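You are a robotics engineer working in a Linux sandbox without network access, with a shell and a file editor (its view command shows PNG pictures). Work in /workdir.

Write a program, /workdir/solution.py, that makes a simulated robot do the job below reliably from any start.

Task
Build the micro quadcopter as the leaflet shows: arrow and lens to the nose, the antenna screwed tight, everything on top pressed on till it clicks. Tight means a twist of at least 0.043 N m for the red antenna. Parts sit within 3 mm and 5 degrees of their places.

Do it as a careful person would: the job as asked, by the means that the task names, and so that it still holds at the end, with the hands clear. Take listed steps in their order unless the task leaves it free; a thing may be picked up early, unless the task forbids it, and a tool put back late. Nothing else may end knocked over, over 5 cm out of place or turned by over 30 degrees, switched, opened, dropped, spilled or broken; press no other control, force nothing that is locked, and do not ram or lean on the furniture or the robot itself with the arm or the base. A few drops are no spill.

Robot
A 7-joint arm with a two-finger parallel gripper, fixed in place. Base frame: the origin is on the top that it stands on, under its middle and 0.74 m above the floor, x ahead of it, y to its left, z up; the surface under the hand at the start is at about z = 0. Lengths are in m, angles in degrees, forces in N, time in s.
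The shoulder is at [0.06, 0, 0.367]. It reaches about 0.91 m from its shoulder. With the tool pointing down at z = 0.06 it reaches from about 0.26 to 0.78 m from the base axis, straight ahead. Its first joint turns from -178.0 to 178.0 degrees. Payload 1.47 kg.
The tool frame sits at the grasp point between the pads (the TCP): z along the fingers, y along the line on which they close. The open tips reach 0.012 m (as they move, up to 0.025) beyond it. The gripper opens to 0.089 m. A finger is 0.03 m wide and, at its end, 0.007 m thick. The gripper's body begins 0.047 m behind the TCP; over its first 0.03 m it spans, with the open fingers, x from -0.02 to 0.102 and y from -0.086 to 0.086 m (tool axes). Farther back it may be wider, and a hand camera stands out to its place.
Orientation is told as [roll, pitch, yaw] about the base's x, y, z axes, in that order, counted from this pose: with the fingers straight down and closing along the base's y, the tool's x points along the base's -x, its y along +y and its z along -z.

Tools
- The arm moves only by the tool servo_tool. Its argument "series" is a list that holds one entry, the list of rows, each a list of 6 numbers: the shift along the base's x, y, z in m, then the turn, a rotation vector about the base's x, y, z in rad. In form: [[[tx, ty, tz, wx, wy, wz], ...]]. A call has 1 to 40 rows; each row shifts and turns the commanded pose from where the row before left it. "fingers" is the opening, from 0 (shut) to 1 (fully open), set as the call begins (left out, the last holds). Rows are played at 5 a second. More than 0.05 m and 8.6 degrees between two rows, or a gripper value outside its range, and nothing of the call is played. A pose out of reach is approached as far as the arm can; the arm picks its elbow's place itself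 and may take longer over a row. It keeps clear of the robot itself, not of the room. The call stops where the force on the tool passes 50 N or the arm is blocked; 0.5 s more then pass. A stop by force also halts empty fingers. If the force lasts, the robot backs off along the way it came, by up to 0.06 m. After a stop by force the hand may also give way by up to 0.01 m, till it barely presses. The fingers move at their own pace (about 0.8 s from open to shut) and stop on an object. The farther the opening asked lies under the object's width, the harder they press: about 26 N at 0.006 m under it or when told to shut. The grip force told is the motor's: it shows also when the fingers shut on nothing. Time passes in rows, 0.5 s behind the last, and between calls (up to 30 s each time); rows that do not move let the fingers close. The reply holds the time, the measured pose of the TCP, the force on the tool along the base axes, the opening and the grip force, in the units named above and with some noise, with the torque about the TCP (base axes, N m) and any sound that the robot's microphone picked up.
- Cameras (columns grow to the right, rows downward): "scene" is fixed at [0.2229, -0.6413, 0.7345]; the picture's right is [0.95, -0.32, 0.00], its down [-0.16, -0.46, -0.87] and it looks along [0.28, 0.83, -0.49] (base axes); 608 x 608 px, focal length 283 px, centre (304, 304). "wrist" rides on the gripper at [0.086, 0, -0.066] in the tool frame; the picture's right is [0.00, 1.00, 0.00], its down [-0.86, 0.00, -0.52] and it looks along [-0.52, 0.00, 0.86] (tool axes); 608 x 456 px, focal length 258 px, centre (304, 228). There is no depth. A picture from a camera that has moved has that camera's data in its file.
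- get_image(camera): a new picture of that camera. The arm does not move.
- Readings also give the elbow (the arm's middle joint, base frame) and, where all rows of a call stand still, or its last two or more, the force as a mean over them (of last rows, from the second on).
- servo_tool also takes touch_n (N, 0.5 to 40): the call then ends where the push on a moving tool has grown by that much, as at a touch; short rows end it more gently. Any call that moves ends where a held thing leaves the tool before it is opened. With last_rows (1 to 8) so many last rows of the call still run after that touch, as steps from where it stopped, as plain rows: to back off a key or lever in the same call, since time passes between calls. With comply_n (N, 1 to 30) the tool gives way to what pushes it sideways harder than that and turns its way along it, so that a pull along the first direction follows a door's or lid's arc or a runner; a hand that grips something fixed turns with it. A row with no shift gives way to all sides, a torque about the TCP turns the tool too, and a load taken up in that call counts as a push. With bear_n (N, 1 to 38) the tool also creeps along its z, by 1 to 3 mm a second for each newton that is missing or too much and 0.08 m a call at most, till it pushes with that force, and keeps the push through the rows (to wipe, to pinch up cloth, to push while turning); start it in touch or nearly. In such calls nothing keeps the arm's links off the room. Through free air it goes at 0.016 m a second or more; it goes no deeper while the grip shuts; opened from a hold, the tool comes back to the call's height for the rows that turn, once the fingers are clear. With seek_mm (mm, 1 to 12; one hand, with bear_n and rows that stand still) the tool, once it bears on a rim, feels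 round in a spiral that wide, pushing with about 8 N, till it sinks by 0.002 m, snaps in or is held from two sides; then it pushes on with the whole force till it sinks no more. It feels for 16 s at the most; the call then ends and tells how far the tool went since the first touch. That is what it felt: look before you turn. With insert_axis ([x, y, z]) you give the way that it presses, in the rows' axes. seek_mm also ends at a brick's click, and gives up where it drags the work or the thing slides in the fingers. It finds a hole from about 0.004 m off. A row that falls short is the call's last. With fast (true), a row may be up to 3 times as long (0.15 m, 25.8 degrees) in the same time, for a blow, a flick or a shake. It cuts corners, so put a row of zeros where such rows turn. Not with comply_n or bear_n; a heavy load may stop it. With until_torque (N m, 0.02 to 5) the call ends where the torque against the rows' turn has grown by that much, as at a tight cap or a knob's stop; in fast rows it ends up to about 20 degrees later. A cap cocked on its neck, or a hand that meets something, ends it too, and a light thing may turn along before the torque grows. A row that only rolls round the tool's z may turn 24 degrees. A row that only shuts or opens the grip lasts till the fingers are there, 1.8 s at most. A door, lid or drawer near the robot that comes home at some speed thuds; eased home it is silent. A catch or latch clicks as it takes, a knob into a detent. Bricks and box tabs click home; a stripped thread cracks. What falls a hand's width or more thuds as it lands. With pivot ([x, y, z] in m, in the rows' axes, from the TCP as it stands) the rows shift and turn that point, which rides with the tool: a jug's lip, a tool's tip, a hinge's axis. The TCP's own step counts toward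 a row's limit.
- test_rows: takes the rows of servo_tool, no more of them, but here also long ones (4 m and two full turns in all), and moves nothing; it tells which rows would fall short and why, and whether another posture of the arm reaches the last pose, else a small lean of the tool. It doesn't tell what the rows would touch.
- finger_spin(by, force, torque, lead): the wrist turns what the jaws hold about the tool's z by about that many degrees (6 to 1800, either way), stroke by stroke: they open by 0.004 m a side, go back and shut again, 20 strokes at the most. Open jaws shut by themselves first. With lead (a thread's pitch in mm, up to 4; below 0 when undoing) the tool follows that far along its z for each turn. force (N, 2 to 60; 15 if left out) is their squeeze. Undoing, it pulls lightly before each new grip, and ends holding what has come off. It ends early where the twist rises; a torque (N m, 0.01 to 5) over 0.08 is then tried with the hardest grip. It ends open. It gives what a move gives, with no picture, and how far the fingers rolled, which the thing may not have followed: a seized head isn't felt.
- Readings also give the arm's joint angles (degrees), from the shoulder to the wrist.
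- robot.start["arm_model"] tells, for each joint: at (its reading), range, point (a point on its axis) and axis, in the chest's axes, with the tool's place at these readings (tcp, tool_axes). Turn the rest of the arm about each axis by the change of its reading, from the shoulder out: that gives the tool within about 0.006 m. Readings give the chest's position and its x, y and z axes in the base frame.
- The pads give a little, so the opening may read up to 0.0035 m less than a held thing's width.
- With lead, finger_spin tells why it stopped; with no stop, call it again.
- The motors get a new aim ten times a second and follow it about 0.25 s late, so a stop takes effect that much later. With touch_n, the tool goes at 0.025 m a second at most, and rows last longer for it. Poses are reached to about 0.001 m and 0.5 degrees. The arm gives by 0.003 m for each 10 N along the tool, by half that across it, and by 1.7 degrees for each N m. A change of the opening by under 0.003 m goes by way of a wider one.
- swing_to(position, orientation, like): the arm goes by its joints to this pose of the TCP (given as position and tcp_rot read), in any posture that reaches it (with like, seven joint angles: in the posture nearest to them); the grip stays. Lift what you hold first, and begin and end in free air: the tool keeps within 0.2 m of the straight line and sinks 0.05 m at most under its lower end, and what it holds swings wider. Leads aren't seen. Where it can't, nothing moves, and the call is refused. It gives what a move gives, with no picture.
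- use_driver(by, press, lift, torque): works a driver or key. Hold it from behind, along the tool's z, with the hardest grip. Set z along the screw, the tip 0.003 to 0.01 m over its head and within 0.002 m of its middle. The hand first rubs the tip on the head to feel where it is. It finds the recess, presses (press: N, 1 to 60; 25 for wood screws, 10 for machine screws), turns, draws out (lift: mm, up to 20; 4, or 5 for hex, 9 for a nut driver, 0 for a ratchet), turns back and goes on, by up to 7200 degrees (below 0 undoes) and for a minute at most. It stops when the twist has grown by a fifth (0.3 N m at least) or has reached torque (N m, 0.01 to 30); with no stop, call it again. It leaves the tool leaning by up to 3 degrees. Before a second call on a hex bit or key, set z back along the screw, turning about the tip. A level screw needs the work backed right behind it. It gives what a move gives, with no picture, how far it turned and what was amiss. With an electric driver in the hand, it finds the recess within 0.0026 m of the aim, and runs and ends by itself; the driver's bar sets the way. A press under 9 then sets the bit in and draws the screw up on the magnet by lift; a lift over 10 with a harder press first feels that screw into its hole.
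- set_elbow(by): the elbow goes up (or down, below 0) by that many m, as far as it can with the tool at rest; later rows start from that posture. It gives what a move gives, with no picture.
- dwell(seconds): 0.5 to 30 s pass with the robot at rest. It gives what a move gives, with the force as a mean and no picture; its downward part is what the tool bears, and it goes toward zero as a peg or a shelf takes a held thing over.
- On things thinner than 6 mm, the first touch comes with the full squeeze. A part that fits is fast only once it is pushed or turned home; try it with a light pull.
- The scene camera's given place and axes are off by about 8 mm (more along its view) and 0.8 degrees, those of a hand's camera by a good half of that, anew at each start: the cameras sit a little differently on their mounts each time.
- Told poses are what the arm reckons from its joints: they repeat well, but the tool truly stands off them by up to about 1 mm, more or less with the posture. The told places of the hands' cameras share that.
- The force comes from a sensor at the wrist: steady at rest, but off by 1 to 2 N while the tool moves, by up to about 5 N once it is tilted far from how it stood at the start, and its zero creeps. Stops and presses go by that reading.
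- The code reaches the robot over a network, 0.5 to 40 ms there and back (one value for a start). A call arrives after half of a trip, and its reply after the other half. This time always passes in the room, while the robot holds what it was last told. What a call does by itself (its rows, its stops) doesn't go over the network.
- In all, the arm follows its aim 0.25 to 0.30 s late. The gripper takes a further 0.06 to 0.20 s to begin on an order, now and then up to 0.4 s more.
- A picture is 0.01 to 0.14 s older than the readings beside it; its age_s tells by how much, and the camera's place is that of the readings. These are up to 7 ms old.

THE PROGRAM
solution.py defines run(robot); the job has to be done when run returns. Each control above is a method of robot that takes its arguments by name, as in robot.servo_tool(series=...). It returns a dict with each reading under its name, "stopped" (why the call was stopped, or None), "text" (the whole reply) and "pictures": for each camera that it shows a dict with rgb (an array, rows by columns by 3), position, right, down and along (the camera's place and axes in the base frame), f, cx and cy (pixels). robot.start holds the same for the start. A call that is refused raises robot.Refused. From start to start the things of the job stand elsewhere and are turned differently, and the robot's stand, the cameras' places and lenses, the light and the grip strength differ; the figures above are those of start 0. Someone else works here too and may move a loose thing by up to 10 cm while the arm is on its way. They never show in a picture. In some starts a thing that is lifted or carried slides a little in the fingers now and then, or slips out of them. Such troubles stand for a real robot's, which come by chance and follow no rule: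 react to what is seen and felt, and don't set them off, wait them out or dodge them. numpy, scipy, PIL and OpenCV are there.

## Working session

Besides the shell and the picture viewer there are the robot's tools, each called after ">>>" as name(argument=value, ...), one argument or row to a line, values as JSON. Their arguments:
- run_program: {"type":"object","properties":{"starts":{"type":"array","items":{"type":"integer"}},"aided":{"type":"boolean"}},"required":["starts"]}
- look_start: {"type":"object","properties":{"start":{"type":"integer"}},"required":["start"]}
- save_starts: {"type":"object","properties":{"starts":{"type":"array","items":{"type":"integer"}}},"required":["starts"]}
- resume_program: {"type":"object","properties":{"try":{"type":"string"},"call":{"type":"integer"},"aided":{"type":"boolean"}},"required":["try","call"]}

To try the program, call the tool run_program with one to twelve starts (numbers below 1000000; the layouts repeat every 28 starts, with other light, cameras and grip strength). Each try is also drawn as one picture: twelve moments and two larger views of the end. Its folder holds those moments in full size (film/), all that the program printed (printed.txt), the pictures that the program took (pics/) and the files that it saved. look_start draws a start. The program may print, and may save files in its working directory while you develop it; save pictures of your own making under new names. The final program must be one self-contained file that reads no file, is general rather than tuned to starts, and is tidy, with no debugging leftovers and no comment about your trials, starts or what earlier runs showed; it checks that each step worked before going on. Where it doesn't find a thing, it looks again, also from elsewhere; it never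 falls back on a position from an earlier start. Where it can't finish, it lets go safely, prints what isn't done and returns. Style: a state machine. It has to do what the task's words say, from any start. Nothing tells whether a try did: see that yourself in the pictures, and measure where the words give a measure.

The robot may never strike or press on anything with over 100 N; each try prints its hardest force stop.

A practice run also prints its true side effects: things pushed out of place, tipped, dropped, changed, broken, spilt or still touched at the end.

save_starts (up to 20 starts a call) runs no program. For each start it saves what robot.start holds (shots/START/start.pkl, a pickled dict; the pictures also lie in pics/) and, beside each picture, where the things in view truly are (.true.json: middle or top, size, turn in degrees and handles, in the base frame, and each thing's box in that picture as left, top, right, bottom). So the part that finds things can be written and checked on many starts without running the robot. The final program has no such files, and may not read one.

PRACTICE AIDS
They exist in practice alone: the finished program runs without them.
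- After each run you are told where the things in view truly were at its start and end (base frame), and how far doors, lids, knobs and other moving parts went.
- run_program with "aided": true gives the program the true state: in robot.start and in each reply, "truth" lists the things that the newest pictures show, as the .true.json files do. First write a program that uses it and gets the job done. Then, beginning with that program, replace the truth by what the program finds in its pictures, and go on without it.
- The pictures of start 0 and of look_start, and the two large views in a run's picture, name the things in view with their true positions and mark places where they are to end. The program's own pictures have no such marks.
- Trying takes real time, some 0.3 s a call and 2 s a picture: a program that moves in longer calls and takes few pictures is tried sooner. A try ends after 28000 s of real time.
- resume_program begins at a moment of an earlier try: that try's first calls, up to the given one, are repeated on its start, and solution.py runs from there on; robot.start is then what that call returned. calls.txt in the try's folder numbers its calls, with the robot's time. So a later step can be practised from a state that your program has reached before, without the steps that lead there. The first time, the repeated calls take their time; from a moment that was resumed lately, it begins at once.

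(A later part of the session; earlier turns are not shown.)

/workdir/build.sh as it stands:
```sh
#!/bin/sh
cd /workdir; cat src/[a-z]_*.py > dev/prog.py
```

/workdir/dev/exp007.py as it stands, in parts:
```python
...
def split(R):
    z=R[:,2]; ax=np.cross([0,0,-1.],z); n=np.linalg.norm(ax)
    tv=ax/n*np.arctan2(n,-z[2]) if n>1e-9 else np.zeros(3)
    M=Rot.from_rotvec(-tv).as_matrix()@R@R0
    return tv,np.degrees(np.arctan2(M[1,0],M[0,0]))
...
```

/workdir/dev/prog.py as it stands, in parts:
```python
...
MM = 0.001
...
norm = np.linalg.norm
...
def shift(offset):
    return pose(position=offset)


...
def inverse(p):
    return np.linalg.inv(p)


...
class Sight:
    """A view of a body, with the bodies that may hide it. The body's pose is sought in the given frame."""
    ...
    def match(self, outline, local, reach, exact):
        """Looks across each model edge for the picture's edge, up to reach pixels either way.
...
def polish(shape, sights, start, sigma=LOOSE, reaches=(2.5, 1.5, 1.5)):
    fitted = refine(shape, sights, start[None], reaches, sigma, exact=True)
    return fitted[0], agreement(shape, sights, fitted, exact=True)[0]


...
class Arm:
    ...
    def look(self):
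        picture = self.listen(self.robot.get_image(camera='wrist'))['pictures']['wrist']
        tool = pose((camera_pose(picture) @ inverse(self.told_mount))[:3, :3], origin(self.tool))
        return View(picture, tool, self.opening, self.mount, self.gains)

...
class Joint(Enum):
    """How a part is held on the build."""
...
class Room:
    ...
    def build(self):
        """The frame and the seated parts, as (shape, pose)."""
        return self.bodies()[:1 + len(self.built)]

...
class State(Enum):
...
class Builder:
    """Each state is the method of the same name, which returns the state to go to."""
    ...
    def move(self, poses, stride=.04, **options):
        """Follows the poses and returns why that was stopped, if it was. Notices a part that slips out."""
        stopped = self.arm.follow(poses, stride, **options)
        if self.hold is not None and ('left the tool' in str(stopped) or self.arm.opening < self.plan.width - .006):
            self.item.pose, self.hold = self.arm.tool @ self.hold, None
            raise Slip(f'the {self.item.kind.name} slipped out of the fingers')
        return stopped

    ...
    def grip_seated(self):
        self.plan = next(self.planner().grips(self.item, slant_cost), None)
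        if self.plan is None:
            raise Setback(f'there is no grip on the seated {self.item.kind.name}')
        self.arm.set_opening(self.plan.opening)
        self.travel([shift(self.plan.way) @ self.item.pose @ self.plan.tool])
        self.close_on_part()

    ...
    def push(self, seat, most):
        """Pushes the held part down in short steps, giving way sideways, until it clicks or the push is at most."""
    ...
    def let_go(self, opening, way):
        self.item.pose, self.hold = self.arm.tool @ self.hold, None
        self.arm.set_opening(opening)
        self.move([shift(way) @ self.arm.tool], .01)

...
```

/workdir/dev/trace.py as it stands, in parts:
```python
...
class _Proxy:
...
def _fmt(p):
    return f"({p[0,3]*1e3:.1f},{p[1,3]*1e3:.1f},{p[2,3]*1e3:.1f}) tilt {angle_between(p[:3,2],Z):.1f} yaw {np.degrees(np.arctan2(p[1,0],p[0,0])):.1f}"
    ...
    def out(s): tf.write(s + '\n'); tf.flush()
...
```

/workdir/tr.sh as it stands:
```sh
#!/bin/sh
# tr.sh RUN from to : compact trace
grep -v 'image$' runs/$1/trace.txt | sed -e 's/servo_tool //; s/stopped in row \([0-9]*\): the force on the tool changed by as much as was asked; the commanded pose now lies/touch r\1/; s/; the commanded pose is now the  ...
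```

```bash
cd /workdir && ./tr.sh 056_start137 132 170 190
```

```text
== grip #132 t=228.2 tries=3 built=0 flight controller (336.8,-533.7,31.8) tilt 180.0 yaw -175.7 score 0.53
  grip_for 0.4s direct=False w=32.6 open=48.6 lean=60 slant=120 heading=69 at=[ 25.   -0.  -12.2]
  #133 t=231.2 1 {fingers: 0.547} p=[0.3244,-0.5343,0.1259] rot=[0.1,-0.1,-30.2] F=[-0.2,0.0,0.1] w=0.0486 g=0.1 j=[-31,48,-41,95,38,52,124]
  #134 t=232.5 set_elbow  {by: 0.3} p=[0.3245,-0.5352,0.1257] rot=[0.1,-0.1,-30.1] F=[-0.4,0.0,0.2] w=0.0486 g=0.0 j=[-51,40,-15,96,14,46,138]
  #136 t=240.7 38 p=[0.3106,-0.5349,0.0845] rot=[0.0,59.9,-175.6] F=[0.0,0.0,-0.5] w=0.0486 g=0.1 j=[-132,79,60,102,-2,33,-103]
  confirm True (336.9,-533.7,31.8) tilt 180.0 yaw -175.7
  #139 t=243.3 9 {touch_n: 4} p=[0.3111,-0.5345,0.0435] rot=[-0.1,59.9,-175.7] F=[0.1,0.1,-0.5] w=0.0486 g=0.1 j=[-130,84,57,99,-3,32,-105]
  #140 t=244.0 1 {touch_n: 4} p=[0.3111,-0.5345,0.0438] rot=[-0.1,59.8,-175.6] F=[0.1,0.0,-0.7] w=0.0486 g=0.0 j=[-130,84,57,99,-3,32,-105]
  #141 t=245.2 1 {fingers: 0.0} p=[0.3118,-0.535,0.0437] rot=[0.0,59.9,-175.6] F=[0.2,-0.3,-0.5] w=0.0327 g=28.3 j=[-130,84,57,99,-3,32,-105]
  #142 t=246.7 5 p=[0.3111,-0.535,0.0833] rot=[-0.1,59.8,-175.6] F=[0.1,0.0,-0.7] w=0.0327 g=28.0 j=[-132,79,60,102,-2,33,-103]
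  hold moved 0.76 turned 1.0 score 0.69 part (336.4,-533.2,72.1) tilt 179.4 yaw -176.4
== set_down #143 t=246.7 tries=3 built=0 flight controller (336.9,-533.7,31.8) tilt 180.0 yaw -175.7 score 0.53
  #144 t=248.8 set_elbow  {by: 0.3} p=[0.3108,-0.5362,0.0839] rot=[0.1,59.9,-175.7] F=[-0.2,-0.3,-1.0] w=0.0327 g=27.7 j=[-92,52,12,97,68,56,-142]
  #146 t=257.5 40 p=[0.2923,-0.5318,0.0878] rot=[0.0,-54.4,-0.1] F=[-0.1,-0.2,-0.8] w=0.0327 g=28.4 j=[-80,46,-2,103,77,57,38]
  hold moved 0.52 turned 2.6 score 0.59 part (313.3,-531.3,69.3) tilt 65.1 yaw -178.9
  #149 t=261.7 17 p=[0.2923,-0.5346,0.0897] rot=[-4.3,-54.0,8.3] F=[0.1,0.0,-0.6] w=0.0327 g=28.3 j=[-80,47,-3,100,74,60,36]
  hold moved 0.23 turned 0.5 score 0.55 part (313.4,-533.2,71.1) tilt 64.8 yaw -179.2
  #151 t=263.6 6 {touch_n: 3} p=[0.2922,-0.535,0.0678] rot=[-4.3,-54.1,8.3] F=[0.1,-0.1,-0.6] w=0.0327 g=27.8 j=[-80,50,-2,99,74,59,34]
  #152 t=264.9 4 {touch_n: 2} p=[0.292,-0.5356,0.0636] rot=[-4.5,-54.5,8.8] F=[-0.4,0.2,-0.6] w=0.0327 g=27.9 j=[-81,51,-2,98,74,60,33]
  #153 t=266.1 1 {fingers: 0.524} p=[0.2925,-0.5353,0.0637] rot=[-4.5,-54.5,8.8] F=[-0.2,0.1,-0.7] w=0.0467 g=0.0 j=[-81,51,-2,98,75,60,33]
  #154 t=267.4 4 p=[0.2919,-0.5329,0.1031] rot=[-4.4,-54.4,8.7] F=[0.0,0.1,-0.7] w=0.0467 g=0.1 j=[-80,45,-3,102,73,61,36]
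== inspect #154 t=267.4 tries=4 built=0 flight controller (313.3,-534.1,45.1) tilt 64.3 yaw -178.9 score 0.53
  #156 t=272.1 20 {fingers: 1.0} p=[0.3191,-0.5314,0.1241] rot=[0.2,-0.1,90.2] F=[-0.1,-0.1,0.1] w=0.0889 g=0.0 j=[-48,40,-19,98,16,45,16]
  #159 t=276.4 18 {fingers: 1.0} p=[0.3172,-0.5362,0.1242] rot=[0.2,-0.1,-149.9] F=[-0.4,0.0,0.0] w=0.0889 g=0.0 j=[-70,39,6,97,-6,44,-91]
  #162 t=284.2 33 {fingers: 1.0} p=[0.3238,-0.5375,0.124] rot=[-0.3,-0.1,-30.1] F=[-0.1,0.3,0.0] w=0.0889 g=0.1 j=[-31,48,-40,94,38,52,124]
  #164 t=286.2 set_elbow  {by: 0.3} p=[0.3233,-0.5365,0.1243] rot=[-0.3,-0.1,-30.0] F=[-0.2,0.2,0.3] w=0.0889 g=0.0 j=[-58,39,-6,96,6,44,143]
  #166 t=288.9 10 {fingers: 1.0} p=[0.3224,-0.5323,0.1244] rot=[0.2,0.1,29.8] F=[-0.1,0.0,0.0] w=0.0889 g=0.0 j=[-68,39,6,97,-5,45,90]
== grip #167 t=288.9 tries=4 built=0 flight controller (335.7,-531.3,31.8) tilt 180.0 yaw 95.6 score 0.50
  grip_for 0.4s direct=False w=32.6 open=48.6 lean=60 slant=120 heading=70 at=[ -0.  -25.  -12.2]
  #168 t=291.6 1 {fingers: 0.547} p=[0.3226,-0.5323,0.1243] rot=[0.2,0.1,29.7] F=[-0.2,-0.2,0.0] w=0.0486 g=0.0 j=[-68,39,6,97,-5,45,90]
  #170 t=298.4 31 p=[0.3124,-0.5358,0.0841] rot=[0.1,60.1,-174.6] F=[0.0,0.1,-0.6] w=0.0486 g=0.0 j=[-135,87,65,101,-19,36,-92]
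  confirm True (335.8,-531.5,31.8) tilt 180.0 yaw 95.5
```

```bash
cd /workdir && ./tr.sh 056_start132 286 345 185
```

```text
  #287 t=522.1 28 {fingers: 1.0} p=[0.2444,0.1229,0.0897] rot=[9.2,18.0,61.3] F=[0.3,-0.6,0.9] w=0.0888 g=0.2 j=[54,4,-20,161,2,36,152]
== grip #288 t=522.1 tries=0 built=7 duct (225.3,111.3,0.0) tilt 0.0 yaw -7.2 score 0.70
  grip_for 0.9s direct=True w=58.0 open=69.0 lean=30 slant=30 heading=-97 at=[  6.6 -11.5  27. ]
  #289 t=527.4 1 {fingers: 0.776} p=[0.2445,0.123,0.0896] rot=[9.2,18.0,61.4] F=[0.4,-0.4,0.9] w=0.0688 g=0.0 j=[54,4,-20,161,2,36,152]
  #291 t=532.2 19 p=[0.2319,0.0999,0.0666] rot=[-0.2,-30.0,112.7] F=[0.6,0.9,-0.1] w=0.0688 g=0.0 j=[86,20,-69,168,83,49,4]
  confirm True (225.3,111.3,0.0) tilt 0.0 yaw -7.5
  #294 t=534.9 8 {touch_n: 4} p=[0.2307,0.1001,0.0267] rot=[0.0,-30.1,112.6] F=[1.0,1.0,-0.1] w=0.0688 g=0.1 j=[73,35,-52,164,96,57,-6]
  #295 t=536.5 1 {fingers: 0.0} p=[0.2306,0.1001,0.0267] rot=[0.0,-30.0,112.6] F=[0.8,0.8,0.0] w=0.0581 g=27.7 j=[73,35,-52,164,96,57,-6]
  #296 t=538.0 5 p=[0.2306,0.0992,0.0669] rot=[0.0,-30.0,112.6] F=[0.7,1.1,-0.3] w=0.0581 g=27.8 j=[86,19,-69,168,83,48,4]
  hold moved 0.18 turned 0.9 score 0.61 part (226.0,110.6,40.1) tilt 0.9 yaw -7.5
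== seat #297 t=538.0 tries=0 built=7 duct (225.3,111.3,0.0) tilt 0.0 yaw -7.5 score 0.70
  #298 t=539.9 set_elbow  {by: 0.3} p=[0.2303,0.0992,0.0669] rot=[-0.1,-30.0,112.6] F=[0.8,0.8,-0.5] w=0.0581 g=27.9 j=[43,7,-29,169,75,34,7]
  #300 t=543.3 14 p=[0.4322,0.2265,0.0964] rot=[1.2,-30.5,119.2] F=[0.7,0.8,-0.2] w=0.0581 g=28.0 j=[39,27,-19,127,55,49,36]
  hold moved 0.18 turned 0.8 score 0.67 part (425.9,237.2,69.7) tilt 1.1 yaw -0.3
  frame (375.4,279.7,26.0) tilt 0.0 yaw -0.3
  #302 t=544.9 3 {touch_n: 3} p=[0.4313,0.2271,0.0868] rot=[-0.2,-30.1,120.0] F=[1.1,0.5,-0.4] w=0.0581 g=28.1 j=[39,28,-18,128,57,47,34]
  #303 t=549.6 21 {touch_n: 3} p=[0.4307,0.2268,0.0659] rot=[-0.2,-30.1,119.9] F=[1.0,0.6,-0.4] w=0.0581 g=27.6 j=[38,31,-17,127,60,46,31]
  #304 t=550.3 1 p=[0.4309,0.2268,0.0652] rot=[-0.2,-30.1,120.0] F=[1.0,0.8,0.3] w=0.0581 g=28.1 j=[38,31,-17,127,60,46,31]
  #305 t=551.0 1 p=[0.4309,0.2268,0.0652] rot=[-0.2,-30.1,120.0] F=[0.9,0.7,0.3] w=0.0581 g=27.6 j=[38,31,-17,127,60,46,31]
  #306 t=551.7 1 p=[0.4312,0.2271,0.0641] rot=[-0.2,-30.2,119.9] F=[1.7,1.5,-0.4] w=0.0581 g=27.7 j=[38,31,-17,127,60,46,31] HEARD snap
  pressed clicked=True height 0.3
  #307 t=552.8 1 {fingers: 0.731} p=[0.4309,0.227,0.0639] rot=[-0.2,-30.2,119.9] F=[0.9,1.0,-0.2] w=0.0648 g=0.0 j=[38,31,-17,127,60,46,31] HEARD pop
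  #308 t=554.1 4 p=[0.431,0.2266,0.1037] rot=[-0.2,-30.1,119.9] F=[0.9,0.6,-0.2] w=0.0648 g=0.1 j=[39,25,-19,129,55,48,36]
== check #308 t=554.1 tries=0 built=7 duct (425.4,237.9,37.3) tilt 0.1 yaw -0.3 score 0.70
  on_seat True clicked=True score 0.84 off (0.4,-0.1,0.9) tilt 0.3 yaw -0.1
== choose #309 t=554.1 tries=0 built=8 
== refasten #309 t=554.1 tries=0 built=8 
  #310 t=556.1 1 {fingers: 0.832} p=[0.4312,0.2269,0.1035] rot=[-0.2,-30.2,119.9] F=[0.8,0.6,-0.3] w=0.0736 g=0.0 j=[39,25,-19,129,55,48,36]
  #312 t=559.9 16 p=[0.4256,0.2384,0.1058] rot=[0.0,-0.1,-165.4] F=[-0.1,0.1,0.0] w=0.0736 g=0.1 j=[56,20,-22,136,16,27,6]
  #314 t=562.0 8 {touch_n: 4} p=[0.4254,0.2381,0.0652] rot=[0.0,-0.1,-165.5] F=[0.1,0.2,0.4] w=0.0736 g=0.1 j=[52,27,-17,134,21,21,3]
  #315 t=562.8 1 {touch_n: 4} p=[0.4255,0.2381,0.0655] rot=[0.0,-0.1,-165.5] F=[0.0,0.1,0.4] w=0.0736 g=0.0 j=[52,27,-17,134,21,21,3]
  #316 t=564.4 1 {fingers: 0.0} p=[0.4256,0.2381,0.0657] rot=[0.0,-0.1,-165.5] F=[0.2,0.1,0.3] w=0.0581 g=28.3 j=[53,27,-17,134,21,21,3]
  #317 t=565.1 1 p=[0.4256,0.2381,0.0657] rot=[0.0,-0.1,-165.5] F=[-0.2,0.3,0.4] w=0.0581 g=27.5 j=[53,27,-17,134,21,21,3]
  #318 t=565.8 1 p=[0.4256,0.2381,0.0657] rot=[0.0,-0.1,-165.5] F=[-1.0,-0.3,3.1] w=0.0581 g=27.2 j=[52,27,-17,134,21,21,3]
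  #319 t=566.5 1 p=[0.4257,0.2381,0.0656] rot=[0.0,-0.1,-165.5] F=[-1.8,-0.8,5.6] w=0.0581 g=27.5 j=[52,27,-17,134,21,21,3]
  #320 t=567.2 1 p=[0.4257,0.2381,0.0657] rot=[0.0,-0.1,-165.5] F=[-0.2,0.0,0.8] w=0.0581 g=28.6 j=[52,27,-17,134,21,21,3]
  pressed clicked=False height 0.0
  #321 t=568.4 1 {fingers: 0.832} p=[0.4256,0.2381,0.0656] rot=[0.0,-0.1,-165.5] F=[0.1,0.0,0.5] w=0.074 g=0.0 j=[52,27,-17,134,21,21,3]
  #322 t=569.9 5 p=[0.4258,0.2392,0.106] rot=[0.0,0.0,-165.5] F=[-0.2,0.1,0.2] w=0.074 g=0.1 j=[56,20,-21,135,16,27,7]
  #323 t=578.3 1 {fingers: 0.367} p=[0.4259,0.2391,0.1058] rot=[0.0,-0.1,-165.5] F=[0.0,0.5,0.3] w=0.0326 g=0.1 j=[56,20,-21,135,16,27,7]
  #325 t=581.3 12 p=[0.3764,0.2801,0.1292] rot=[0.3,0.0,-90.2] F=[-0.1,0.2,0.1] w=0.0326 g=0.0 j=[50,13,-8,139,3,28,-50]
  #327 t=583.4 8 {touch_n: 4} p=[0.3764,0.2804,0.0891] rot=[0.3,0.0,-90.3] F=[0.0,0.3,0.0] w=0.0326 g=0.1 j=[51,20,-8,139,7,22,-53]
  #328 t=584.1 1 {touch_n: 4} p=[0.3758,0.2808,0.0891] rot=[-0.2,0.0,-90.2] F=[-0.3,0.7,0.1] w=0.0326 g=0.0 j=[51,20,-8,138,8,22,-54]
  #329 t=585.2 1 {fingers: 0.0} p=[0.3762,0.28,0.0888] rot=[-0.3,0.0,-90.3] F=[-1.0,0.4,0.4] w=0.0166 g=28.0 j=[51,20,-8,138,8,22,-54] HEARD pop
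  #330 t=585.9 1 p=[0.3761,0.2801,0.0887] rot=[-0.2,0.0,-90.3] F=[-0.6,0.2,0.1] w=0.0166 g=27.9 j=[51,20,-8,138,8,22,-54]
  #331 t=586.6 1 p=[0.3761,0.2801,0.0887] rot=[-0.2,-0.1,-90.3] F=[-1.1,-0.7,3.0] w=0.0166 g=27.9 j=[51,20,-8,138,8,22,-54]
  #332 t=587.3 1 p=[0.3761,0.2801,0.0887] rot=[-0.2,-0.1,-90.3] F=[-1.0,-0.3,2.7] w=0.0166 g=27.6 j=[51,20,-8,138,8,22,-54]
  #333 t=588.1 1 p=[0.3762,0.2802,0.0887] rot=[-0.3,-0.1,-90.3] F=[-1.9,-1.0,5.3] w=0.0166 g=27.9 j=[51,20,-8,138,8,22,-54]
  #334 t=588.8 1 p=[0.3761,0.2802,0.0887] rot=[-0.2,-0.1,-90.3] F=[-0.4,0.2,0.8] w=0.0166 g=28.0 j=[51,20,-8,138,8,22,-54]
  pressed clicked=False height -0.1
  #335 t=589.9 1 {fingers: 0.367} p=[0.3761,0.2802,0.0887] rot=[-0.2,-0.1,-90.3] F=[0.1,0.2,0.1] w=0.0329 g=0.1 j=[51,20,-8,138,8,22,-54]
  #336 t=591.4 5 p=[0.3762,0.28,0.1292] rot=[-0.2,0.0,-90.3] F=[0.1,0.4,0.1] w=0.0329 g=0.1 j=[51,13,-10,139,5,28,-52]
  #337 t=593.7 1 {fingers: 0.612} p=[0.3761,0.2799,0.1289] rot=[-0.2,0.0,-90.3] F=[-0.1,0.2,-0.1] w=0.054 g=0.0 j=[51,13,-10,139,5,29,-52]
  #339 t=594.8 3 p=[0.3761,0.2797,0.114] rot=[-0.2,-0.1,-90.2] F=[0.2,0.2,0.1] w=0.054 g=0.0 j=[51,16,-9,139,6,26,-52]
  #341 t=596.9 8 {touch_n: 4} p=[0.3765,0.2801,0.074] rot=[-0.2,0.0,-90.3] F=[0.1,0.2,0.2] w=0.054 g=0.1 j=[49,22,-7,138,8,20,-54]
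  #342 t=598.0 1 {fingers: 0.0} p=[0.3763,0.2801,0.074] rot=[-0.2,-0.1,-90.3] F=[0.1,0.1,0.2] w=0.0385 g=27.7 j=[49,22,-7,138,8,20,-54]
  #343 t=598.8 1 p=[0.3761,0.2803,0.0742] rot=[-0.3,-0.1,-90.3] F=[-1.2,-0.1,3.3] w=0.0385 g=28.1 j=[49,22,-7,138,8,20,-54] HEARD snap
  pressed clicked=True height 0.2
  #344 t=599.9 1 {fingers: 0.612} p=[0.3757,0.28,0.0732] rot=[0.0,0.3,-90.3] F=[0.0,0.3,0.1] w=0.0548 g=0.1 j=[49,22,-6,138,8,19,-54]
  #345 t=601.2 4 p=[0.3757,0.2796,0.113] rot=[0.0,0.3,-90.3] F=[-0.4,0.2,0.0] w=0.0548 g=0.1 j=[50,15,-8,139,5,25,-52]
```

```bash
cd /workdir && ./tr.sh 056_start132 345 392 165 | cut -c1-165 | grep -v "^  #.*test_rows"
```

```text
  #345 t=601.2 4 p=[0.3757,0.2796,0.113] rot=[0.0,0.3,-90.3] F=[-0.4,0.2,0.0] w=0.0548 g=0.1 j=[50,15,-8,139,5,25,-52]
  #346 t=602.9 1 {fingers: 0.832} p=[0.3759,0.2799,0.1129] rot=[0.0,0.3,-90.3] F=[-0.2,0.4,-0.1] w=0.0736 g=0.0 j=[50,16,-8,139,5,25,-52]
  #348 t=605.1 8 p=[0.326,0.2375,0.107] rot=[-0.2,0.3,-135.5] F=[0.2,0.4,0.4] w=0.0736 g=0.1 j=[57,8,-14,153,6,19,-8]
  #350 t=607.4 9 {touch_n: 4} p=[0.3258,0.2384,0.0658] rot=[0.3,0.1,-135.4] F=[0.0,0.2,-0.2] w=0.0736 g=0.1 j=[56,17,-11,151,15,12,-14]
  #351 t=609.1 1 {fingers: 0.0} p=[0.3256,0.2381,0.066] rot=[0.4,0.1,-135.4] F=[-0.4,0.2,0.4] w=0.057 g=27.5 j=[57,17,-12,151,15,12,-13]
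  #352 t=609.8 1 p=[0.3256,0.2381,0.066] rot=[0.4,0.1,-135.4] F=[-1.0,-0.6,3.0] w=0.057 g=27.8 j=[57,17,-12,151,15,12,-13]
  #353 t=610.5 1 p=[0.3256,0.2381,0.066] rot=[0.4,0.1,-135.4] F=[-0.8,-0.4,3.0] w=0.057 g=28.0 j=[57,17,-12,151,15,12,-13]
  #354 t=611.2 1 p=[0.3256,0.2382,0.066] rot=[0.4,0.1,-135.4] F=[-1.7,-1.2,6.0] w=0.057 g=27.7 j=[57,17,-12,151,15,12,-13]
  #355 t=611.9 1 p=[0.3256,0.2382,0.066] rot=[0.4,0.1,-135.4] F=[-0.3,0.2,0.0] w=0.057 g=27.4 j=[57,17,-12,151,15,12,-13]
  pressed clicked=False height 0.0
  #356 t=612.8 1 {fingers: 0.832} p=[0.3256,0.2382,0.066] rot=[0.4,0.1,-135.4] F=[-0.1,0.4,-0.2] w=0.074 g=0.0 j=[57,17,-12,151,15,12,-13]
  #357 t=614.3 5 p=[0.3257,0.2375,0.1055] rot=[0.4,0.2,-135.4] F=[0.1,0.3,-0.2] w=0.074 g=0.0 j=[61,9,-17,152,7,19,-7]
== choose #357 t=614.3 tries=0 built=8 duct (325.2,237.9,37.0) tilt 0.0 yaw -120.3 score 0.74
== refind_frame #357 t=614.3 tries=0 built=8 duct (325.2,237.9,37.0) tilt 0.0 yaw -120.3 score 0.74
  #359 t=615.9 5 {fingers: 1.0} p=[0.3852,0.2875,0.1262] rot=[0.0,0.0,-135.0] F=[0.0,0.3,0.0] w=0.0888 g=0.0 j=[58,16,-16,136,9,29,-10]
  #362 t=621.8 26 {fingers: 1.0} p=[0.3766,0.2668,0.1259] rot=[-0.1,-0.1,104.9] F=[0.0,0.5,0.0] w=0.0888 g=0.1 j=[81,16,-39,140,21,29,100]
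  follow_frame 1.5s (375.4,279.7,26.0) tilt 0.0 yaw -0.3
== choose #363 t=621.8 tries=0 built=8 
== inspect #363 t=621.8 tries=0 built=8 duct (342.5,126.0,12.0) tilt 24.0 yaw 93.7 score 0.75
  #364 t=624.6 set_elbow  {by: 0.3} p=[0.3767,0.267,0.126] rot=[-0.1,0.0,105.0] F=[0.0,0.4,-0.1] w=0.0888 g=0.1 j=[50,12,-9,141,4,27,112]
  #366 t=628.1 14 {fingers: 1.0} p=[0.3495,0.1177,0.1043] rot=[0.0,-0.3,164.7] F=[-0.2,0.2,0.5] w=0.0888 g=0.0 j=[36,2,-13,161,3,17,35]
  #369 t=632.4 18 {fingers: 1.0} p=[0.3415,0.1294,0.1042] rot=[0.2,-0.3,-75.1] F=[-0.1,0.3,0.1] w=0.0888 g=0.1 j=[29,2,-4,162,0,16,-80]
  #372 t=635.9 10 {fingers: 1.0} p=[0.3478,0.1253,0.1041] rot=[0.3,0.2,-134.9] F=[-0.3,0.1,0.0] w=0.0888 g=0.2 j=[31,3,-7,161,0,16,-22]
  #375 t=642.8 25 {fingers: 1.0} p=[0.3367,0.1186,0.1033] rot=[-0.2,-0.1,45.3] F=[-0.2,0.3,0.1] w=0.0888 g=0.1 j=[35,1,-12,163,0,16,158]
== grip #376 t=642.8 tries=0 built=8 duct (342.2,126.1,12.2) tilt 24.4 yaw 13.0 score 0.67
  grip_for 0.9s direct=True w=58.0 open=74.0 lean=24 slant=0 heading=7 at=[ 0.   0.  29.2]
  #377 t=646.3 1 {fingers: 0.832} p=[0.3367,0.1186,0.1032] rot=[-0.2,-0.1,45.3] F=[-0.2,0.3,0.2] w=0.074 g=0.0 j=[35,1,-12,163,0,16,158]
  #379 t=652.3 27 p=[0.3484,0.1015,0.075] rot=[-21.5,11.6,-153.0] F=[0.5,1.2,-0.3] w=0.074 g=0.0 j=[26,11,-12,156,77,27,-90]
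  confirm True (342.3,126.0,12.1) tilt 24.3 yaw 12.3
  #382 t=654.7 8 {touch_n: 4} p=[0.3416,0.1142,0.0395] rot=[-21.5,11.6,-153.4] F=[0.3,1.3,-0.4] w=0.074 g=0.2 j=[26,20,-9,153,92,26,-101]
  #383 t=656.5 1 {fingers: 0.0} p=[0.3416,0.1142,0.0394] rot=[-21.5,11.6,-153.8] F=[0.5,0.8,0.0] w=0.0577 g=27.6 j=[26,20,-9,153,93,26,-101]
  #384 t=658.0 4 p=[0.3487,0.1013,0.0765] rot=[-21.5,11.6,-153.8] F=[0.3,1.1,-0.7] w=0.0577 g=27.5 j=[25,11,-12,156,77,26,-89]
  hold moved 0.85 turned 1.0 score 0.76 part (349.3,113.8,50.2) tilt 25.3 yaw 12.4
== seat #385 t=658.0 tries=0 built=8 duct (342.3,126.0,12.1) tilt 24.3 yaw 12.3 score 0.67
  #387 t=662.2 16 p=[0.4247,0.3214,0.0991] rot=[1.3,0.1,-165.3] F=[0.0,0.2,0.2] w=0.0577 g=28.0 j=[46,26,-4,124,1,30,27]
  hold moved 0.14 turned 0.5 score 0.76 part (425.5,321.3,70.1) tilt 0.5 yaw -0.3
  frame (375.4,279.7,26.0) tilt 0.0 yaw -0.3
  #389 t=663.8 3 {touch_n: 3} p=[0.4242,0.3209,0.0889] rot=[1.3,-0.6,-165.3] F=[0.2,-0.1,0.1] w=0.0577 g=27.6 j=[45,28,-3,124,1,30,26]
  #390 t=668.3 20 {touch_n: 3} p=[0.4248,0.3214,0.069] rot=[1.3,-0.4,-165.2] F=[1.0,1.6,0.4] w=0.0577 g=27.4 j=[45,31,-3,123,1,27,26]
  #391 t=669.1 1 p=[0.4248,0.3214,0.0688] rot=[1.3,-0.5,-165.2] F=[0.7,1.0,-0.1] w=0.0577 g=27.1 j=[45,31,-3,123,1,27,26]
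  #392 t=669.8 1 p=[0.4248,0.3212,0.0682] rot=[1.2,-0.3,-165.2] F=[1.5,2.1,0.8] w=0.0577 g=27.6 j=[45,31,-3,123,1,26,26]
```

```bash
cd /workdir && cat > tmp/p1.py <<'E'
import re,glob
for d in sorted(glob.glob('runs/0*')):
    try: t=open(d+'/trace.txt').read().split('\n')
    except: continue
    st=''; out=[]; on=False
    for l in t:
        if l.startswith('=='):
            m=re.match(r'== (\w+) #(\d+) t=\S+ tries=\d+ built=(\d+) ?([a-z ]*)',l); st=f'{m[1]} b{m[3]} {m[4].strip()}'
        elif 'HEARD' in l and ('pop' in l or st.startswith('refasten')):
            m=re.match(r'  #(\d+)(?: t=\S+ (\S*) ?(.*?) p=\[(.*?)\].*F=\[(.*?)\] w=(\S+))?',l)
            out.append(f'   {st.ljust(28)} #{m[1]} {m[2]} {m[3]} z={(m[4] or ",,").split(",")[2]} F={m[5]} w={m[6]} {l[l.index("HEARD"):]}')
    if out: print(d[5:], '|', open(d+'/printed.txt').read().strip().split('\n')[-2][:70]); print('\n'.join(out))
E
python tmp/p1.py | cut -c1-150
```

```text
011_start0 | Not done: duct, duct, duct, orange propeller, green propeller, green p
   seat b3 battery              #205 servo_tool 11 {'touch_n': 10} z= 0.0845 F=-1.1, -0.8, 0.9 w=0.0581 HEARD snap, pop
015_start10 | The quadcopter is built.
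   seat b3 battery              #176 servo_tool 11 {'touch_n': 10} z= 0.0892 F=-0.5, -0.1, 0.8 w=0.0168 HEARD snap, pop
015_start13 | The quadcopter is built.
   seat b3 battery              #125 servo_tool 11 {'touch_n': 10} z= 0.0903 F=-0.5, -0.7, 0.1 w=0.0172 HEARD snap, pop
015_start16 | The quadcopter is built.
   seat b3 battery              #154 servo_tool 11 {'touch_n': 10} z= 0.0895 F=0.2, -0.4, 1.0 w=0.0168 HEARD snap, pop
015_start6 | The quadcopter is built.
   seat b3 battery              #122 servo_tool 11 {'touch_n': 10} z= 0.0888 F=-0.3, -0.3, 0.2 w=0.0168 HEARD snap, pop
015_start8 | The quadcopter is built.
   seat b3 battery              #384 servo_tool 11 {'touch_n': 10} z= 0.0893 F=-0.7, -0.4, 0.5 w=0.0167 HEARD snap, pop
020_start7 | The quadcopter is built.
   seat b3 battery              #151 servo_tool 1 {} z= 0.0896 F=-0.7, 2.1, 0.1 w=0.0169 HEARD pop
   refasten b4                  #172 servo_tool 1 {'fingers': 0.0} z= 0.0682 F=-0.1, -0.1, 0.4 w=0.0385 HEARD snap
021_start17 | The quadcopter is built.
   seat b3 battery              #396 servo_tool 1 {'fingers': 0.265} z= 0.0894 F=0.1, -1.0, 0.6 w=0.0232 HEARD pop
   refasten b4                  #415 servo_tool 1 {'fingers': 0.0} z= 0.0679 F=0.7, -0.8, 0.6 w=0.0384 HEARD snap
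022_start56 | Not done: duct, duct, duct, orange propeller, green propeller, green p
   seat b5 duct                 #298 servo_tool 1 {} z= 0.0884 F=-0.1, 0.2, 1.3 w=0.0564 HEARD pop
   refasten b6                  #711 servo_tool 1 {'fingers': 0.0} z= 0.0715 F=-2.8, -2.4, 13.2 w=0.0592 HEARD pop
022_start71 | The quadcopter is built.
   seat b3 battery              #151 servo_tool 1 {'fingers': 0.265} z= 0.0898 F=0.5, -0.2, -0.3 w=0.024 HEARD pop
   refasten b4                  #173 servo_tool 1 {} z= 0.0679 F=-0.5, -0.1, 2.6 w=0.0384 HEARD snap
022_start72 | The quadcopter is built.
   seat b1 camera               #98 servo_tool 1 {'fingers': 0.288} z= 0.069 F=0.6, -0.9, -0.3 w=0.026 HEARD pop
   refasten b2                  #109 servo_tool 1 {} z= 0.0689 F=-0.4, -0.8, 2.8 w=0.0187 HEARD snap
022_start73 | The quadcopter is built.
   seat b3 battery              #165 servo_tool 1 {'fingers': 0.265} z= 0.0901 F=0.1, -0.4, 0.2 w=0.024 HEARD pop
   refasten b4                  #185 servo_tool 1 {'fingers': 0.0} z= 0.0676 F=0.1, -0.6, 0.2 w=0.0383 HEARD snap
025_start60 | Not done: orange propeller.
   grip b12 orange propeller    #597 servo_tool 1 {} z= 0.0688 F=0.0, 0.3, 1.0 w=0.0568 HEARD pop
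026_start60 | Not done: duct, orange propeller.
   grip b11 duct                #588 servo_tool 1 {'fingers': 0.0} z= 0.0671 F=1.2, -1.7, 0.7 w=0.0568 HEARD pop
027_start66 | Not done: green propeller, green propeller, orange propeller.
   grip b8 duct                 #465 servo_tool 4 {} z= 0.107 F=0.4, 0.3, -0.2 w=0.0573 HEARD pop
029_start60 | Not done: duct, orange propeller.
   set_down b11 duct            #594 servo_tool 6 {'touch_n': 3} z= 0.0619 F=0.2, 0.3, 1.2 w=0.0581 HEARD pop
030_start57 | Not done: a catch that has let go, a catch that has let go.
   unfasten b12 duct            #426 servo_tool 4 {'touch_n': 8} z= 0.067 F=-4.8, -0.2, 0.3 w=0.0568 HEARD pop
   unfasten b12 duct            #427 servo_tool 11 {} z= 0.1059 F=-0.2, 0.4, 0.2 w=0.0568 HEARD pop
   unfasten b11 duct            #469 servo_tool 4 {'touch_n': 8} z= 0.0677 F=-5.3, 0.9, 0.2 w=0.0571 HEARD pop
   set_down b10 duct            #472 servo_tool 9 {} z= 0.0722 F=-0.3, 0.3, 0.2 w=0.0568 HEARD pop
   unfasten b10 battery         #495 servo_tool 1 {'fingers': 0.0} z= 0.0905 F=0.4, 0.5, 1.8 w=0.0172 HEARD pop, pop
   refasten b9                  #517 servo_tool 1 {} z= 0.0742 F=-0.7, 0.3, 3.2 w=0.0384 HEARD snap
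   seat b9 battery              #627 servo_tool 1 {'fingers': 0.265} z= 0.0899 F=-0.3, 0.5, 0.7 w=0.024 HEARD pop
   refasten b10                 #635 servo_tool 1 {'fingers': 0.0} z= 0.0892 F=-0.3, 0.4, 0.7 w=0.0172 HEARD pop
   refasten b10                 #637 servo_tool 1 {} z= 0.0895 F=-1.1, -0.9, 4.1 w=0.0172 HEARD snap, snap
031_start78 | The quadcopter is built.
   seat b3 battery              #170 servo_tool 1 {'fingers': 0.265} z= 0.0907 F=-0.2, 0.1, -0.4 w=0.0239 HEARD pop
   refasten b4                  #192 servo_tool 1 {} z= 0.0742 F=-2.0, -0.8, 2.8 w=0.0383 HEARD snap
031_start79 | The quadcopter is built.
   seat b3 battery              #141 servo_tool 1 {'fingers': 0.265} z= 0.0895 F=-0.1, -0.1, 0.2 w=0.0242 HEARD pop
   refasten b4                  #165 servo_tool 1 {} z= 0.0741 F=-0.1, -1.3, 3.6 w=0.0382 HEARD snap
031_start82 | The quadcopter is built.
   seat b3 battery              #134 servo_tool 1 {} z= 0.0904 F=-0.3, -0.3, -0.1 w=0.0168 HEARD snap, pop
   refasten b4                  #156 servo_tool 1 {} z= 0.0738 F=-1.6, -2.1, 3.4 w=0.0384 HEARD snap
031_start83 | The quadcopter is built.
   seat b3 battery              #155 servo_tool 1 {} z= 0.0902 F=0.7, -0.2, 0.1 w=0.0168 HEARD snap, pop
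   refasten b4                  #177 servo_tool 1 {'fingers': 0.0} z= 0.0738 F=0.5, -1.4, 1.1 w=0.0384 HEARD snap
035_start86 | The quadcopter is built.
   seat b3 battery              #138 servo_tool 1 {'fingers': 0.265} z= 0.0894 F=-0.3, 0.3, 0.4 w=0.0231 HEARD pop
   refasten b4                  #147 servo_tool 1 {'fingers': 0.0} z= 0.0894 F=-1.2, 0.1, 1.4 w=0.0169 HEARD snap
035_start90 | The quadcopter is built.
   seat b3 battery              #147 servo_tool 1 {} z= 0.0903 F=-1.7, 0.8, 2.5 w=0.0171 HEARD snap, pop
   refasten b4                  #170 servo_tool 1 {} z= 0.074 F=-0.6, -0.1, 2.4 w=0.0384 HEARD snap
035_start92 | The quadcopter is built.
   seat b3 battery              #150 servo_tool 1 {'fingers': 0.265} z= 0.0899 F=-0.1, -0.2, 0.4 w=0.0239 HEARD pop
   refasten b4                  #171 servo_tool 1 {} z= 0.0741 F=-1.3, 0.1, 3.2 w=0.0385 HEARD snap
035_start96 | The quadcopter is built.
   seat b3 battery              #142 servo_tool 1 {} z= 0.0839 F=-0.5, -0.1, 1.9 w=0.0579 HEARD pop
   refasten b4                  #154 servo_tool 1 {} z= 0.0887 F=0.0, 0.1, 0.0 w=0.0166 HEARD snap
042_start105 | Not done: orange propeller.
   press b3 battery             #239 servo_tool 14 {'touch_n': 8} z= 0.0997 F=-0.5, 0.3, 0.3 w=0.0 HEARD snap, pop
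   refasten b4                  #263 servo_tool 1 {} z= 0.0738 F=-1.2, -0.5, 2.8 w=0.0384 HEARD snap
055_start130 | The quadcopter is built.
   seat b1 camera               #118 servo_tool 1 {'fingers': 0.288} z= 0.068 F=0.1, -0.3, 0.4 w=0.026 HEARD pop
   refasten b2                  #126 servo_tool 1 {'fingers': 0.0} z= 0.0689 F=-2.7, -0.5, 1.9 w=0.0188 HEARD snap
   press b3 battery             #213 servo_tool 15 {'touch_n': 8} z= 0.1005 F=0.0, -0.2, 0.7 w=0.0 HEARD snap, pop
   refasten b4                  #234 servo_tool 1 {} z= 0.0752 F=-1.3, -1.8, 4.1 w=0.0384 HEARD snap
056_start132 | Not done: a catch that has let go.
   seat b7 duct                 #307 servo_tool 1 {'fingers': 0.731} z= 0.0639 F=0.9, 1.0, -0.2 w=0.0648 HEARD pop
   refasten b8                  #329 servo_tool 1 {'fingers': 0.0} z= 0.0888 F=-1.0, 0.4, 0.4 w=0.0166 HEARD pop
   refasten b8                  #343 servo_tool 1 {} z= 0.0742 F=-1.2, -0.1, 3.3 w=0.0385 HEARD snap
```

```bash
cd /workdir && cat dev/resume.py; ls tmp/*.py | tr '\n' ' '; cat tmp/x*.py 2>/dev/null | head -50; sed -n 305,312p runs/056_start132/calls.txt | cut -c1-200
```

```text
# python dev/resume.py RUNGLOB:N[:until] ... [+extra.py]  -> solution.py that resumes whichever snapshot matches the start pose
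import sys,base64,os; os.system('/workdir/build.sh'); sys.path.insert(0,'/workdir/dev')
from lg import *
R=[]; extra=''
for a in sys.argv[1:]:
    if a[0]=='+': extra=open(a[1:]).read(); continue
    name,n,*until=a.split(':'); L=Log(name); e=L.state(int(n))
    R.append((e[1],e[2],e[3],L.start,*map(int,until))); print('resume',L.dir,'call',e[2],e[1])
s=open('/workdir/dev/prog.py').read()+open('/workdir/dev/trace.py').read()
s+=f'''
import base64
_ALL = pickle.loads(base64.b64decode({base64.b64encode(pickle.dumps(R))!r}))
_run = run
def run(robot):
    global RESUME
    if 'position' not in robot.start: robot.start = robot.dwell(seconds=.5)
    RESUME = min(_ALL, key=lambda r: norm(origin(r[2]['tool']) - robot.start['position']))
    _run(robot)
'''+extra
open('/workdir/solution.py','w').write(s)
tmp/a1.py tmp/a2.py tmp/b1.py tmp/b2.py tmp/b_old.py tmp/board.py tmp/c1.py tmp/c2.py tmp/c3.py tmp/c4.py tmp/c5.py tmp/col.py tmp/d1.py tmp/d2.py tmp/d3.py tmp/d4.py tmp/d5.py tmp/d6.py tmp/d7.py tmp/d8.py tmp/d9.py tmp/e1.py tmp/e2.py tmp/e3.py tmp/e4.py tmp/e5.py tmp/e6.py tmp/e7.py tmp/e8.py tmp/e9.py tmp/ed1.py tmp/ed2.py tmp/ed3.py tmp/ed4.py tmp/edit1.py tmp/edit2.py tmp/edit3.py tmp/edit4.py tmp/edit5.py tmp/edit6.py tmp/f1.py tmp/f2.py tmp/f3.py tmp/f4.py tmp/f5.py tmp/g1.py tmp/g2.py tmp/g3.py tmp/g4.py tmp/h1.py tmp/h2.py tmp/h3.py tmp/h4.py tmp/h5.py tmp/h6.py tmp/h7.py tmp/h8.py tmp/h9.py tmp/k1.py tmp/l1.py tmp/m1.py tmp/m2.py tmp/m3.py tmp/m4.py tmp/m4a.py tmp/m5.py tmp/m7.py tmp/m8.py tmp/m9.py tmp/mnt.py tmp/p1.py tmp/p2.py tmp/p3.py tmp/p4.py tmp/prog_055.py tmp/r1.py tmp/r2.py tmp/reach.py tmp/t1.py tmp/t2.py tmp/t3.py tmp/t4.py tmp/t5.py tmp/t6.py tmp/t7.py tmp/t8.py tmp/t9.py tmp/tab.py tmp/tab2.py tmp/u1.py tmp/u2.py tmp/u3.py tmp/u4.py tmp/u5.py tmp/v7.py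 tmp/v8.py tmp/v9.py tmp/w1.py tmp/x1.py tmp/x_drag.py tmp/x_pull.py tmp/x_turn.py tmp/x_unf.py tmp/y1.py tmp/y2.py tmp/y3.py tmp/y4.py 
def _exp(self):
    room, item, arm = self.room, self.item, self.arm
    base = self.planner().grip_for(self.step, [])
    def truth():
        r = self.robot.get_image(camera='wrist')
        t = [t for t in (r.get('truth') or []) if 'orange' in t['name']]
        t = min(t, key=lambda t: norm(np.array(t['centre']) - item.centre), default=None)
        return t and (t['centre'], t['yaw'], t['tilt'])
    def refit():
        v = arm.look()
        p, sc = polish(item.kind.shape, [Sight(v, [])], item.pose, FLAT, (6, 4, 2.5, 1.5))
        d = inverse(item.pose) @ p
        item.pose = p
        return np.round(origin(d) / MM, 1), round(float(np.degrees(np.arctan2(d[1, 0], d[0, 0]))), 1), round(float(sc), 2)
    def tool_for(slant, side, z):
        # the tips' line crosses the hub's axis at height z, side from the finger's middle
        R = base.tool.copy(); R[:3, 3] = 0
        for s in (1, -1):
            T = R @ turn(Y, s * (slant - 20))
            if abs(lean(T) - slant) < 1: break
        down = 1 if T[2, 0] < 0 else -1
        return shift(z * MM * Z) @ T @ shift((-down * side * MM, 0, -fingertip(.0114)))
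    arm.set_opening(.0274)
    self.travel([shift(.04 * Z) @ item.pose @ base.tool])
    print('start', refit(), truth())
    for slant, side, z, close in TRIALS:
        g = tool_for(slant, side, z)
        self.move([shift(.04 * Z) @ item.pose @ g], .01)
        refit()
        self.move([shift(.04 * Z) @ item.pose @ g], .01)
        goal = item.pose @ g
        self.arrive(goal, .005, 4)
        s = f'slant {slant} side {side} z {z}: off {np.round(origin(inverse(item.pose) @ arm.tool) / MM - origin(g) / MM, 1)} F {arm.force} {truth()}'
        if close:
            arm.set_opening(0)
            s += f' closed w {arm.opening * 1e3:.1f} F {arm.force} off {np.round(origin(inverse(item.pose) @ arm.tool) / MM - origin(g) / MM, 1)} {truth()}'
            if arm.opening > .008:
                self.move([shift(.006 * Z) @ goal], .003); s += f' lifted w {arm.opening * 1e3:.1f} {truth()}'
                self.move([goal], .003, touch_n=3)
            arm.set_opening(.0274)
        self.move([shift(.04 * Z) @ goal], .01)
        print(s, '->', refit())
        if truth()[0][2] < .02: break
    self.steps = []
    return State.FINISH
Builder.grip = _exp
TRIALS = [(30, 12.5, 5.7, 1), (40, 12.5, 5.2, 1), (30, 10, 6.5, 1), (40, 10, 6.5, 1), (20, 12.5, 5.9, 1), (40, 12.5, 6.5, 1), (30, 12.5, 7, 1), (20, 12.5, 7, 1), (40, 13.5, 5.2, 1), (40, 12.5, 7.5, 1)]
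def _exp(b):
    arm=b.arm; room=b.room
305 551.0 s servo_tool
306 551.7 s servo_tool
307 552.8 s servo_tool
308 554.1 s servo_tool
309 554.2 s get_image
310 556.1 s servo_tool
311 556.2 s test_rows
312 559.9 s servo_tool
```

```bash
cd /workdir && export OMP_NUM_THREADS=1 OPENBLAS_NUM_THREADS=1 && cat > tmp/x_lift.py <<'E'

def _exp(self):
    arm, room = self.arm, self.room
    suspects = [item for item in room.built if item.kind.joint is Joint.CATCH]
    for rounds in range(2):
      for self.item in sorted(suspects, key=lambda item: norm(item.centre - arm.pops[0])):
        seated = self.item.pose
        try:
            self.grip_seated()
        except Setback as e:
            print(self.item.kind.name, e); continue
        s = f'{self.item.kind.name} gripped {arm.snaps}/{len(arm.pops)}'
        tool = arm.tool
        for h in (1, 2, 3):
            self.move([shift(h * MM * Z) @ tool], .001)
            s += f' | {h}mm F {arm.force} {arm.snaps}/{len(arm.pops)}'
        v = arm.look()
        fr, sc = polish(room.frame_shape, [Sight(v, room.build()[1:])], room.frame, (.001, .001, .002, .03, .03, .01), (4, 2.5, 1.5, 1.5))
        s += f' frame {_fmt(inverse(room.frame) @ fr)} {sc:.2f}'
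        self.snaps = arm.snaps
        self.push(inverse(room.frame) @ seated, 6)
        s += f' | pushed {arm.snaps}/{len(arm.pops)}'
        self.let_go(self.plan.opening, self.plan.way)
        self.item.pose = seated
        print(s + f' | let go {arm.snaps}/{len(arm.pops)}')
    self.steps = []
    return State.FINISH
Builder.refasten = _exp
E
python dev/resume.py 056_start132:309 +tmp/x_lift.py
```

```text
resume /workdir/runs/056_start132 call 309 refasten
```

>>> resume_program(
  try="056_start132",
  call=309,
)

```text
start 132: the program ran to its end; ended at 746 s after 192 calls; force stops 0; side effects: none; picture: runs/057_start132/film.png
truly, at the start (base frame, m): green flight controller middle [0.632, 0.131, 0.017], turned -128.0 degrees; blue camera middle [0.649, 0.354, 0.028], turned -108.0 degrees; yellow cover middle [0.509, 0.211, 0.031], turned -95.0 degrees; slim purple battery middle [0.495, 0.118, 0.01], turned 110.0 degrees; red antenna middle [0.166, 0.174, 0.048], turned 26.0 degrees; white duct middle [0.225, 0.111, 0.011], turned -8.0 degrees; white duct middle [0.342, 0.122, 0.022], turned -109.0 degrees; white duct middle [0.192, 0.308, 0.029], turned -131.0 degrees; white duct middle [0.491, 0.282, 0.029], turned -176.0 degrees; orange propeller middle [0.596, 0.23, 0.025], turned 94.0 degrees; orange propeller middle [0.41, 0.109, 0.007], turned 55.0 degrees; green propeller middle [0.672, 0.23, 0.006], turned -90.0 degrees; green propeller middle [0.726, 0.358, 0.007], turned 138.0 degrees; carbon frame middle [0.375, 0.28, 0.042], turned 0.0 degrees
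truly, at the end (base frame, m): blue camera middle [0.376, 0.229, 0.047], turned 0.0 degrees; yellow cover middle [0.375, 0.28, 0.05], turned 0.0 degrees; slim purple battery middle [0.375, 0.28, 0.066], turned -1.0 degrees; red antenna middle [0.375, 0.327, 0.072], turned 0.0 degrees; white duct middle [0.425, 0.238, 0.048], turned 0.0 degrees; white duct middle [0.342, 0.121, 0.022], turned -108.0 degrees; white duct middle [0.325, 0.238, 0.048], turned 120.0 degrees; white duct middle [0.325, 0.322, 0.048], turned 120.0 degrees; orange propeller middle [0.596, 0.23, 0.025], turned 94.0 degrees; orange propeller middle [0.41, 0.109, 0.007], turned 55.0 degrees; green propeller middle [0.672, 0.23, 0.006], turned -90.0 degrees; green propeller middle [0.726, 0.358, 0.007], turned 138.0 degrees; carbon frame middle [0.375, 0.28, 0.042], turned 0.0 degrees; blue jig board middle [0.375, 0.28, 0.017], turned 0.0 degrees; quadcopter leaflet middle [0.373, 0.56, 0.133], turned 2.0 degrees
duct gripped 6/1 | 1mm F [ 1.4  1.8 -1.7] 6/1 | 2mm F [-0.1  0.5  0.3] 6/2 | 3mm F [-0.3  0.   0. ] 6/2 frame (0.0,0.4,0.6) tilt 0.2 yaw 0.0 0.30 | pushed 7/2 | let go 7/2
camera there is no grip on the seated camera
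battery gripped 7/3 | 1mm F [-0.4  0.   0.8] 7/3 | 2mm F [ 0.   0.1 -0.5] 7/3 | 3mm F [ 0.1  0.3 -0.5] 7/3 frame (0.1,0.4,0.3) tilt 0.4 yaw 0.2 0.48 | pushed 7/3 | let go 7/3
cover gripped 7/3 | 1mm F [0.1 0.2 1.1] 7/3 | 2mm F [-0.1  0.2  0.6] 7/3 | 3mm F [ 0.2  0.2 -0.5] 7/3 frame (-0.0,0.5,0.2) tilt 0.4 yaw 0.1 0.32 | pushed 8/3 | let go 8/3
duct gripped 8/3 | 1mm F [ 0.4  0.4 -1.1] 8/3 | 2mm F [ 0.4  0.9 -2. ] 8/3 | 3mm F [-0.1  0.2  0.1] 8/4 frame (-0.0,0.4,0.3) tilt 0.4 yaw 0.2 0.37 | pushed 9/4 | let go 9/4
duct gripped 9/4 | 1mm F [-0.4 -0.1 -0.5] 9/4 | 2mm F [-0.1  0.2 -0.7] 9/4 | 3mm F [-0.7  0.7 -0.2] 9/5 frame (0.0,0.2,0.0) tilt 0.4 yaw 0.1 0.30 | pushed 10/5 | let go 10/5
duct gripped 10/5 | 1mm F [ 0.1  0.1 -1.2] 10/5 | 2mm F [-0.3  0.3 -1.6] 10/5 | 3mm F [-0.1  0.6 -1.6] 10/5 frame (0.3,0.1,0.7) tilt 1.5 yaw -0.0 0.28 | pushed 10/5 | let go 10/5
camera there is no grip on the seated camera
battery gripped 10/6 | 1mm F [-0.1 -0.1  0.8] 10/6 | 2mm F [ 0.   0.3 -0.3] 10/6 | 3mm F [-0.2  0.3 -0.3] 10/6 frame (0.2,0.5,0.3) tilt 0.3 yaw 0.2 0.48 | pushed 10/6 | let go 10/6
cover gripped 10/6 | 1mm F [-0.3  0.4  1. ] 10/6 | 2mm F [0.1 0.1 0.8] 10/6 | 3mm F [ 0.1  0.2 -0.4] 10/6 frame (0.1,0.6,0.1) tilt 0.3 yaw 0.1 0.31 | pushed 11/6 | let go 11/6
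duct gripped 11/6 | 1mm F [-0.1  0.  -0.6] 11/6 | 2mm F [ 0.4  0.6 -1.3] 11/6 | 3mm F [ 0.5  0.7 -1.7] 11/6 frame (-0.1,-0.0,1.4) tilt 1.4 yaw 0.3 0.37 | pushed 11/6 | let go 11/6
duct gripped 11/6 | 1mm F [-0.1  0.4  0.2] 11/6 | 2mm F [ 0.2  0.2 -1.6] 11/6 | 3mm F [ 0.3  0.2 -1.6] 11/6 frame (-0.3,0.5,1.5) tilt 1.2 yaw 0.1 0.29 | pushed 11/6 | let go 11/6
The quadcopter is built.
clock 746.3 calls 501 cpu 21 rss 318
```

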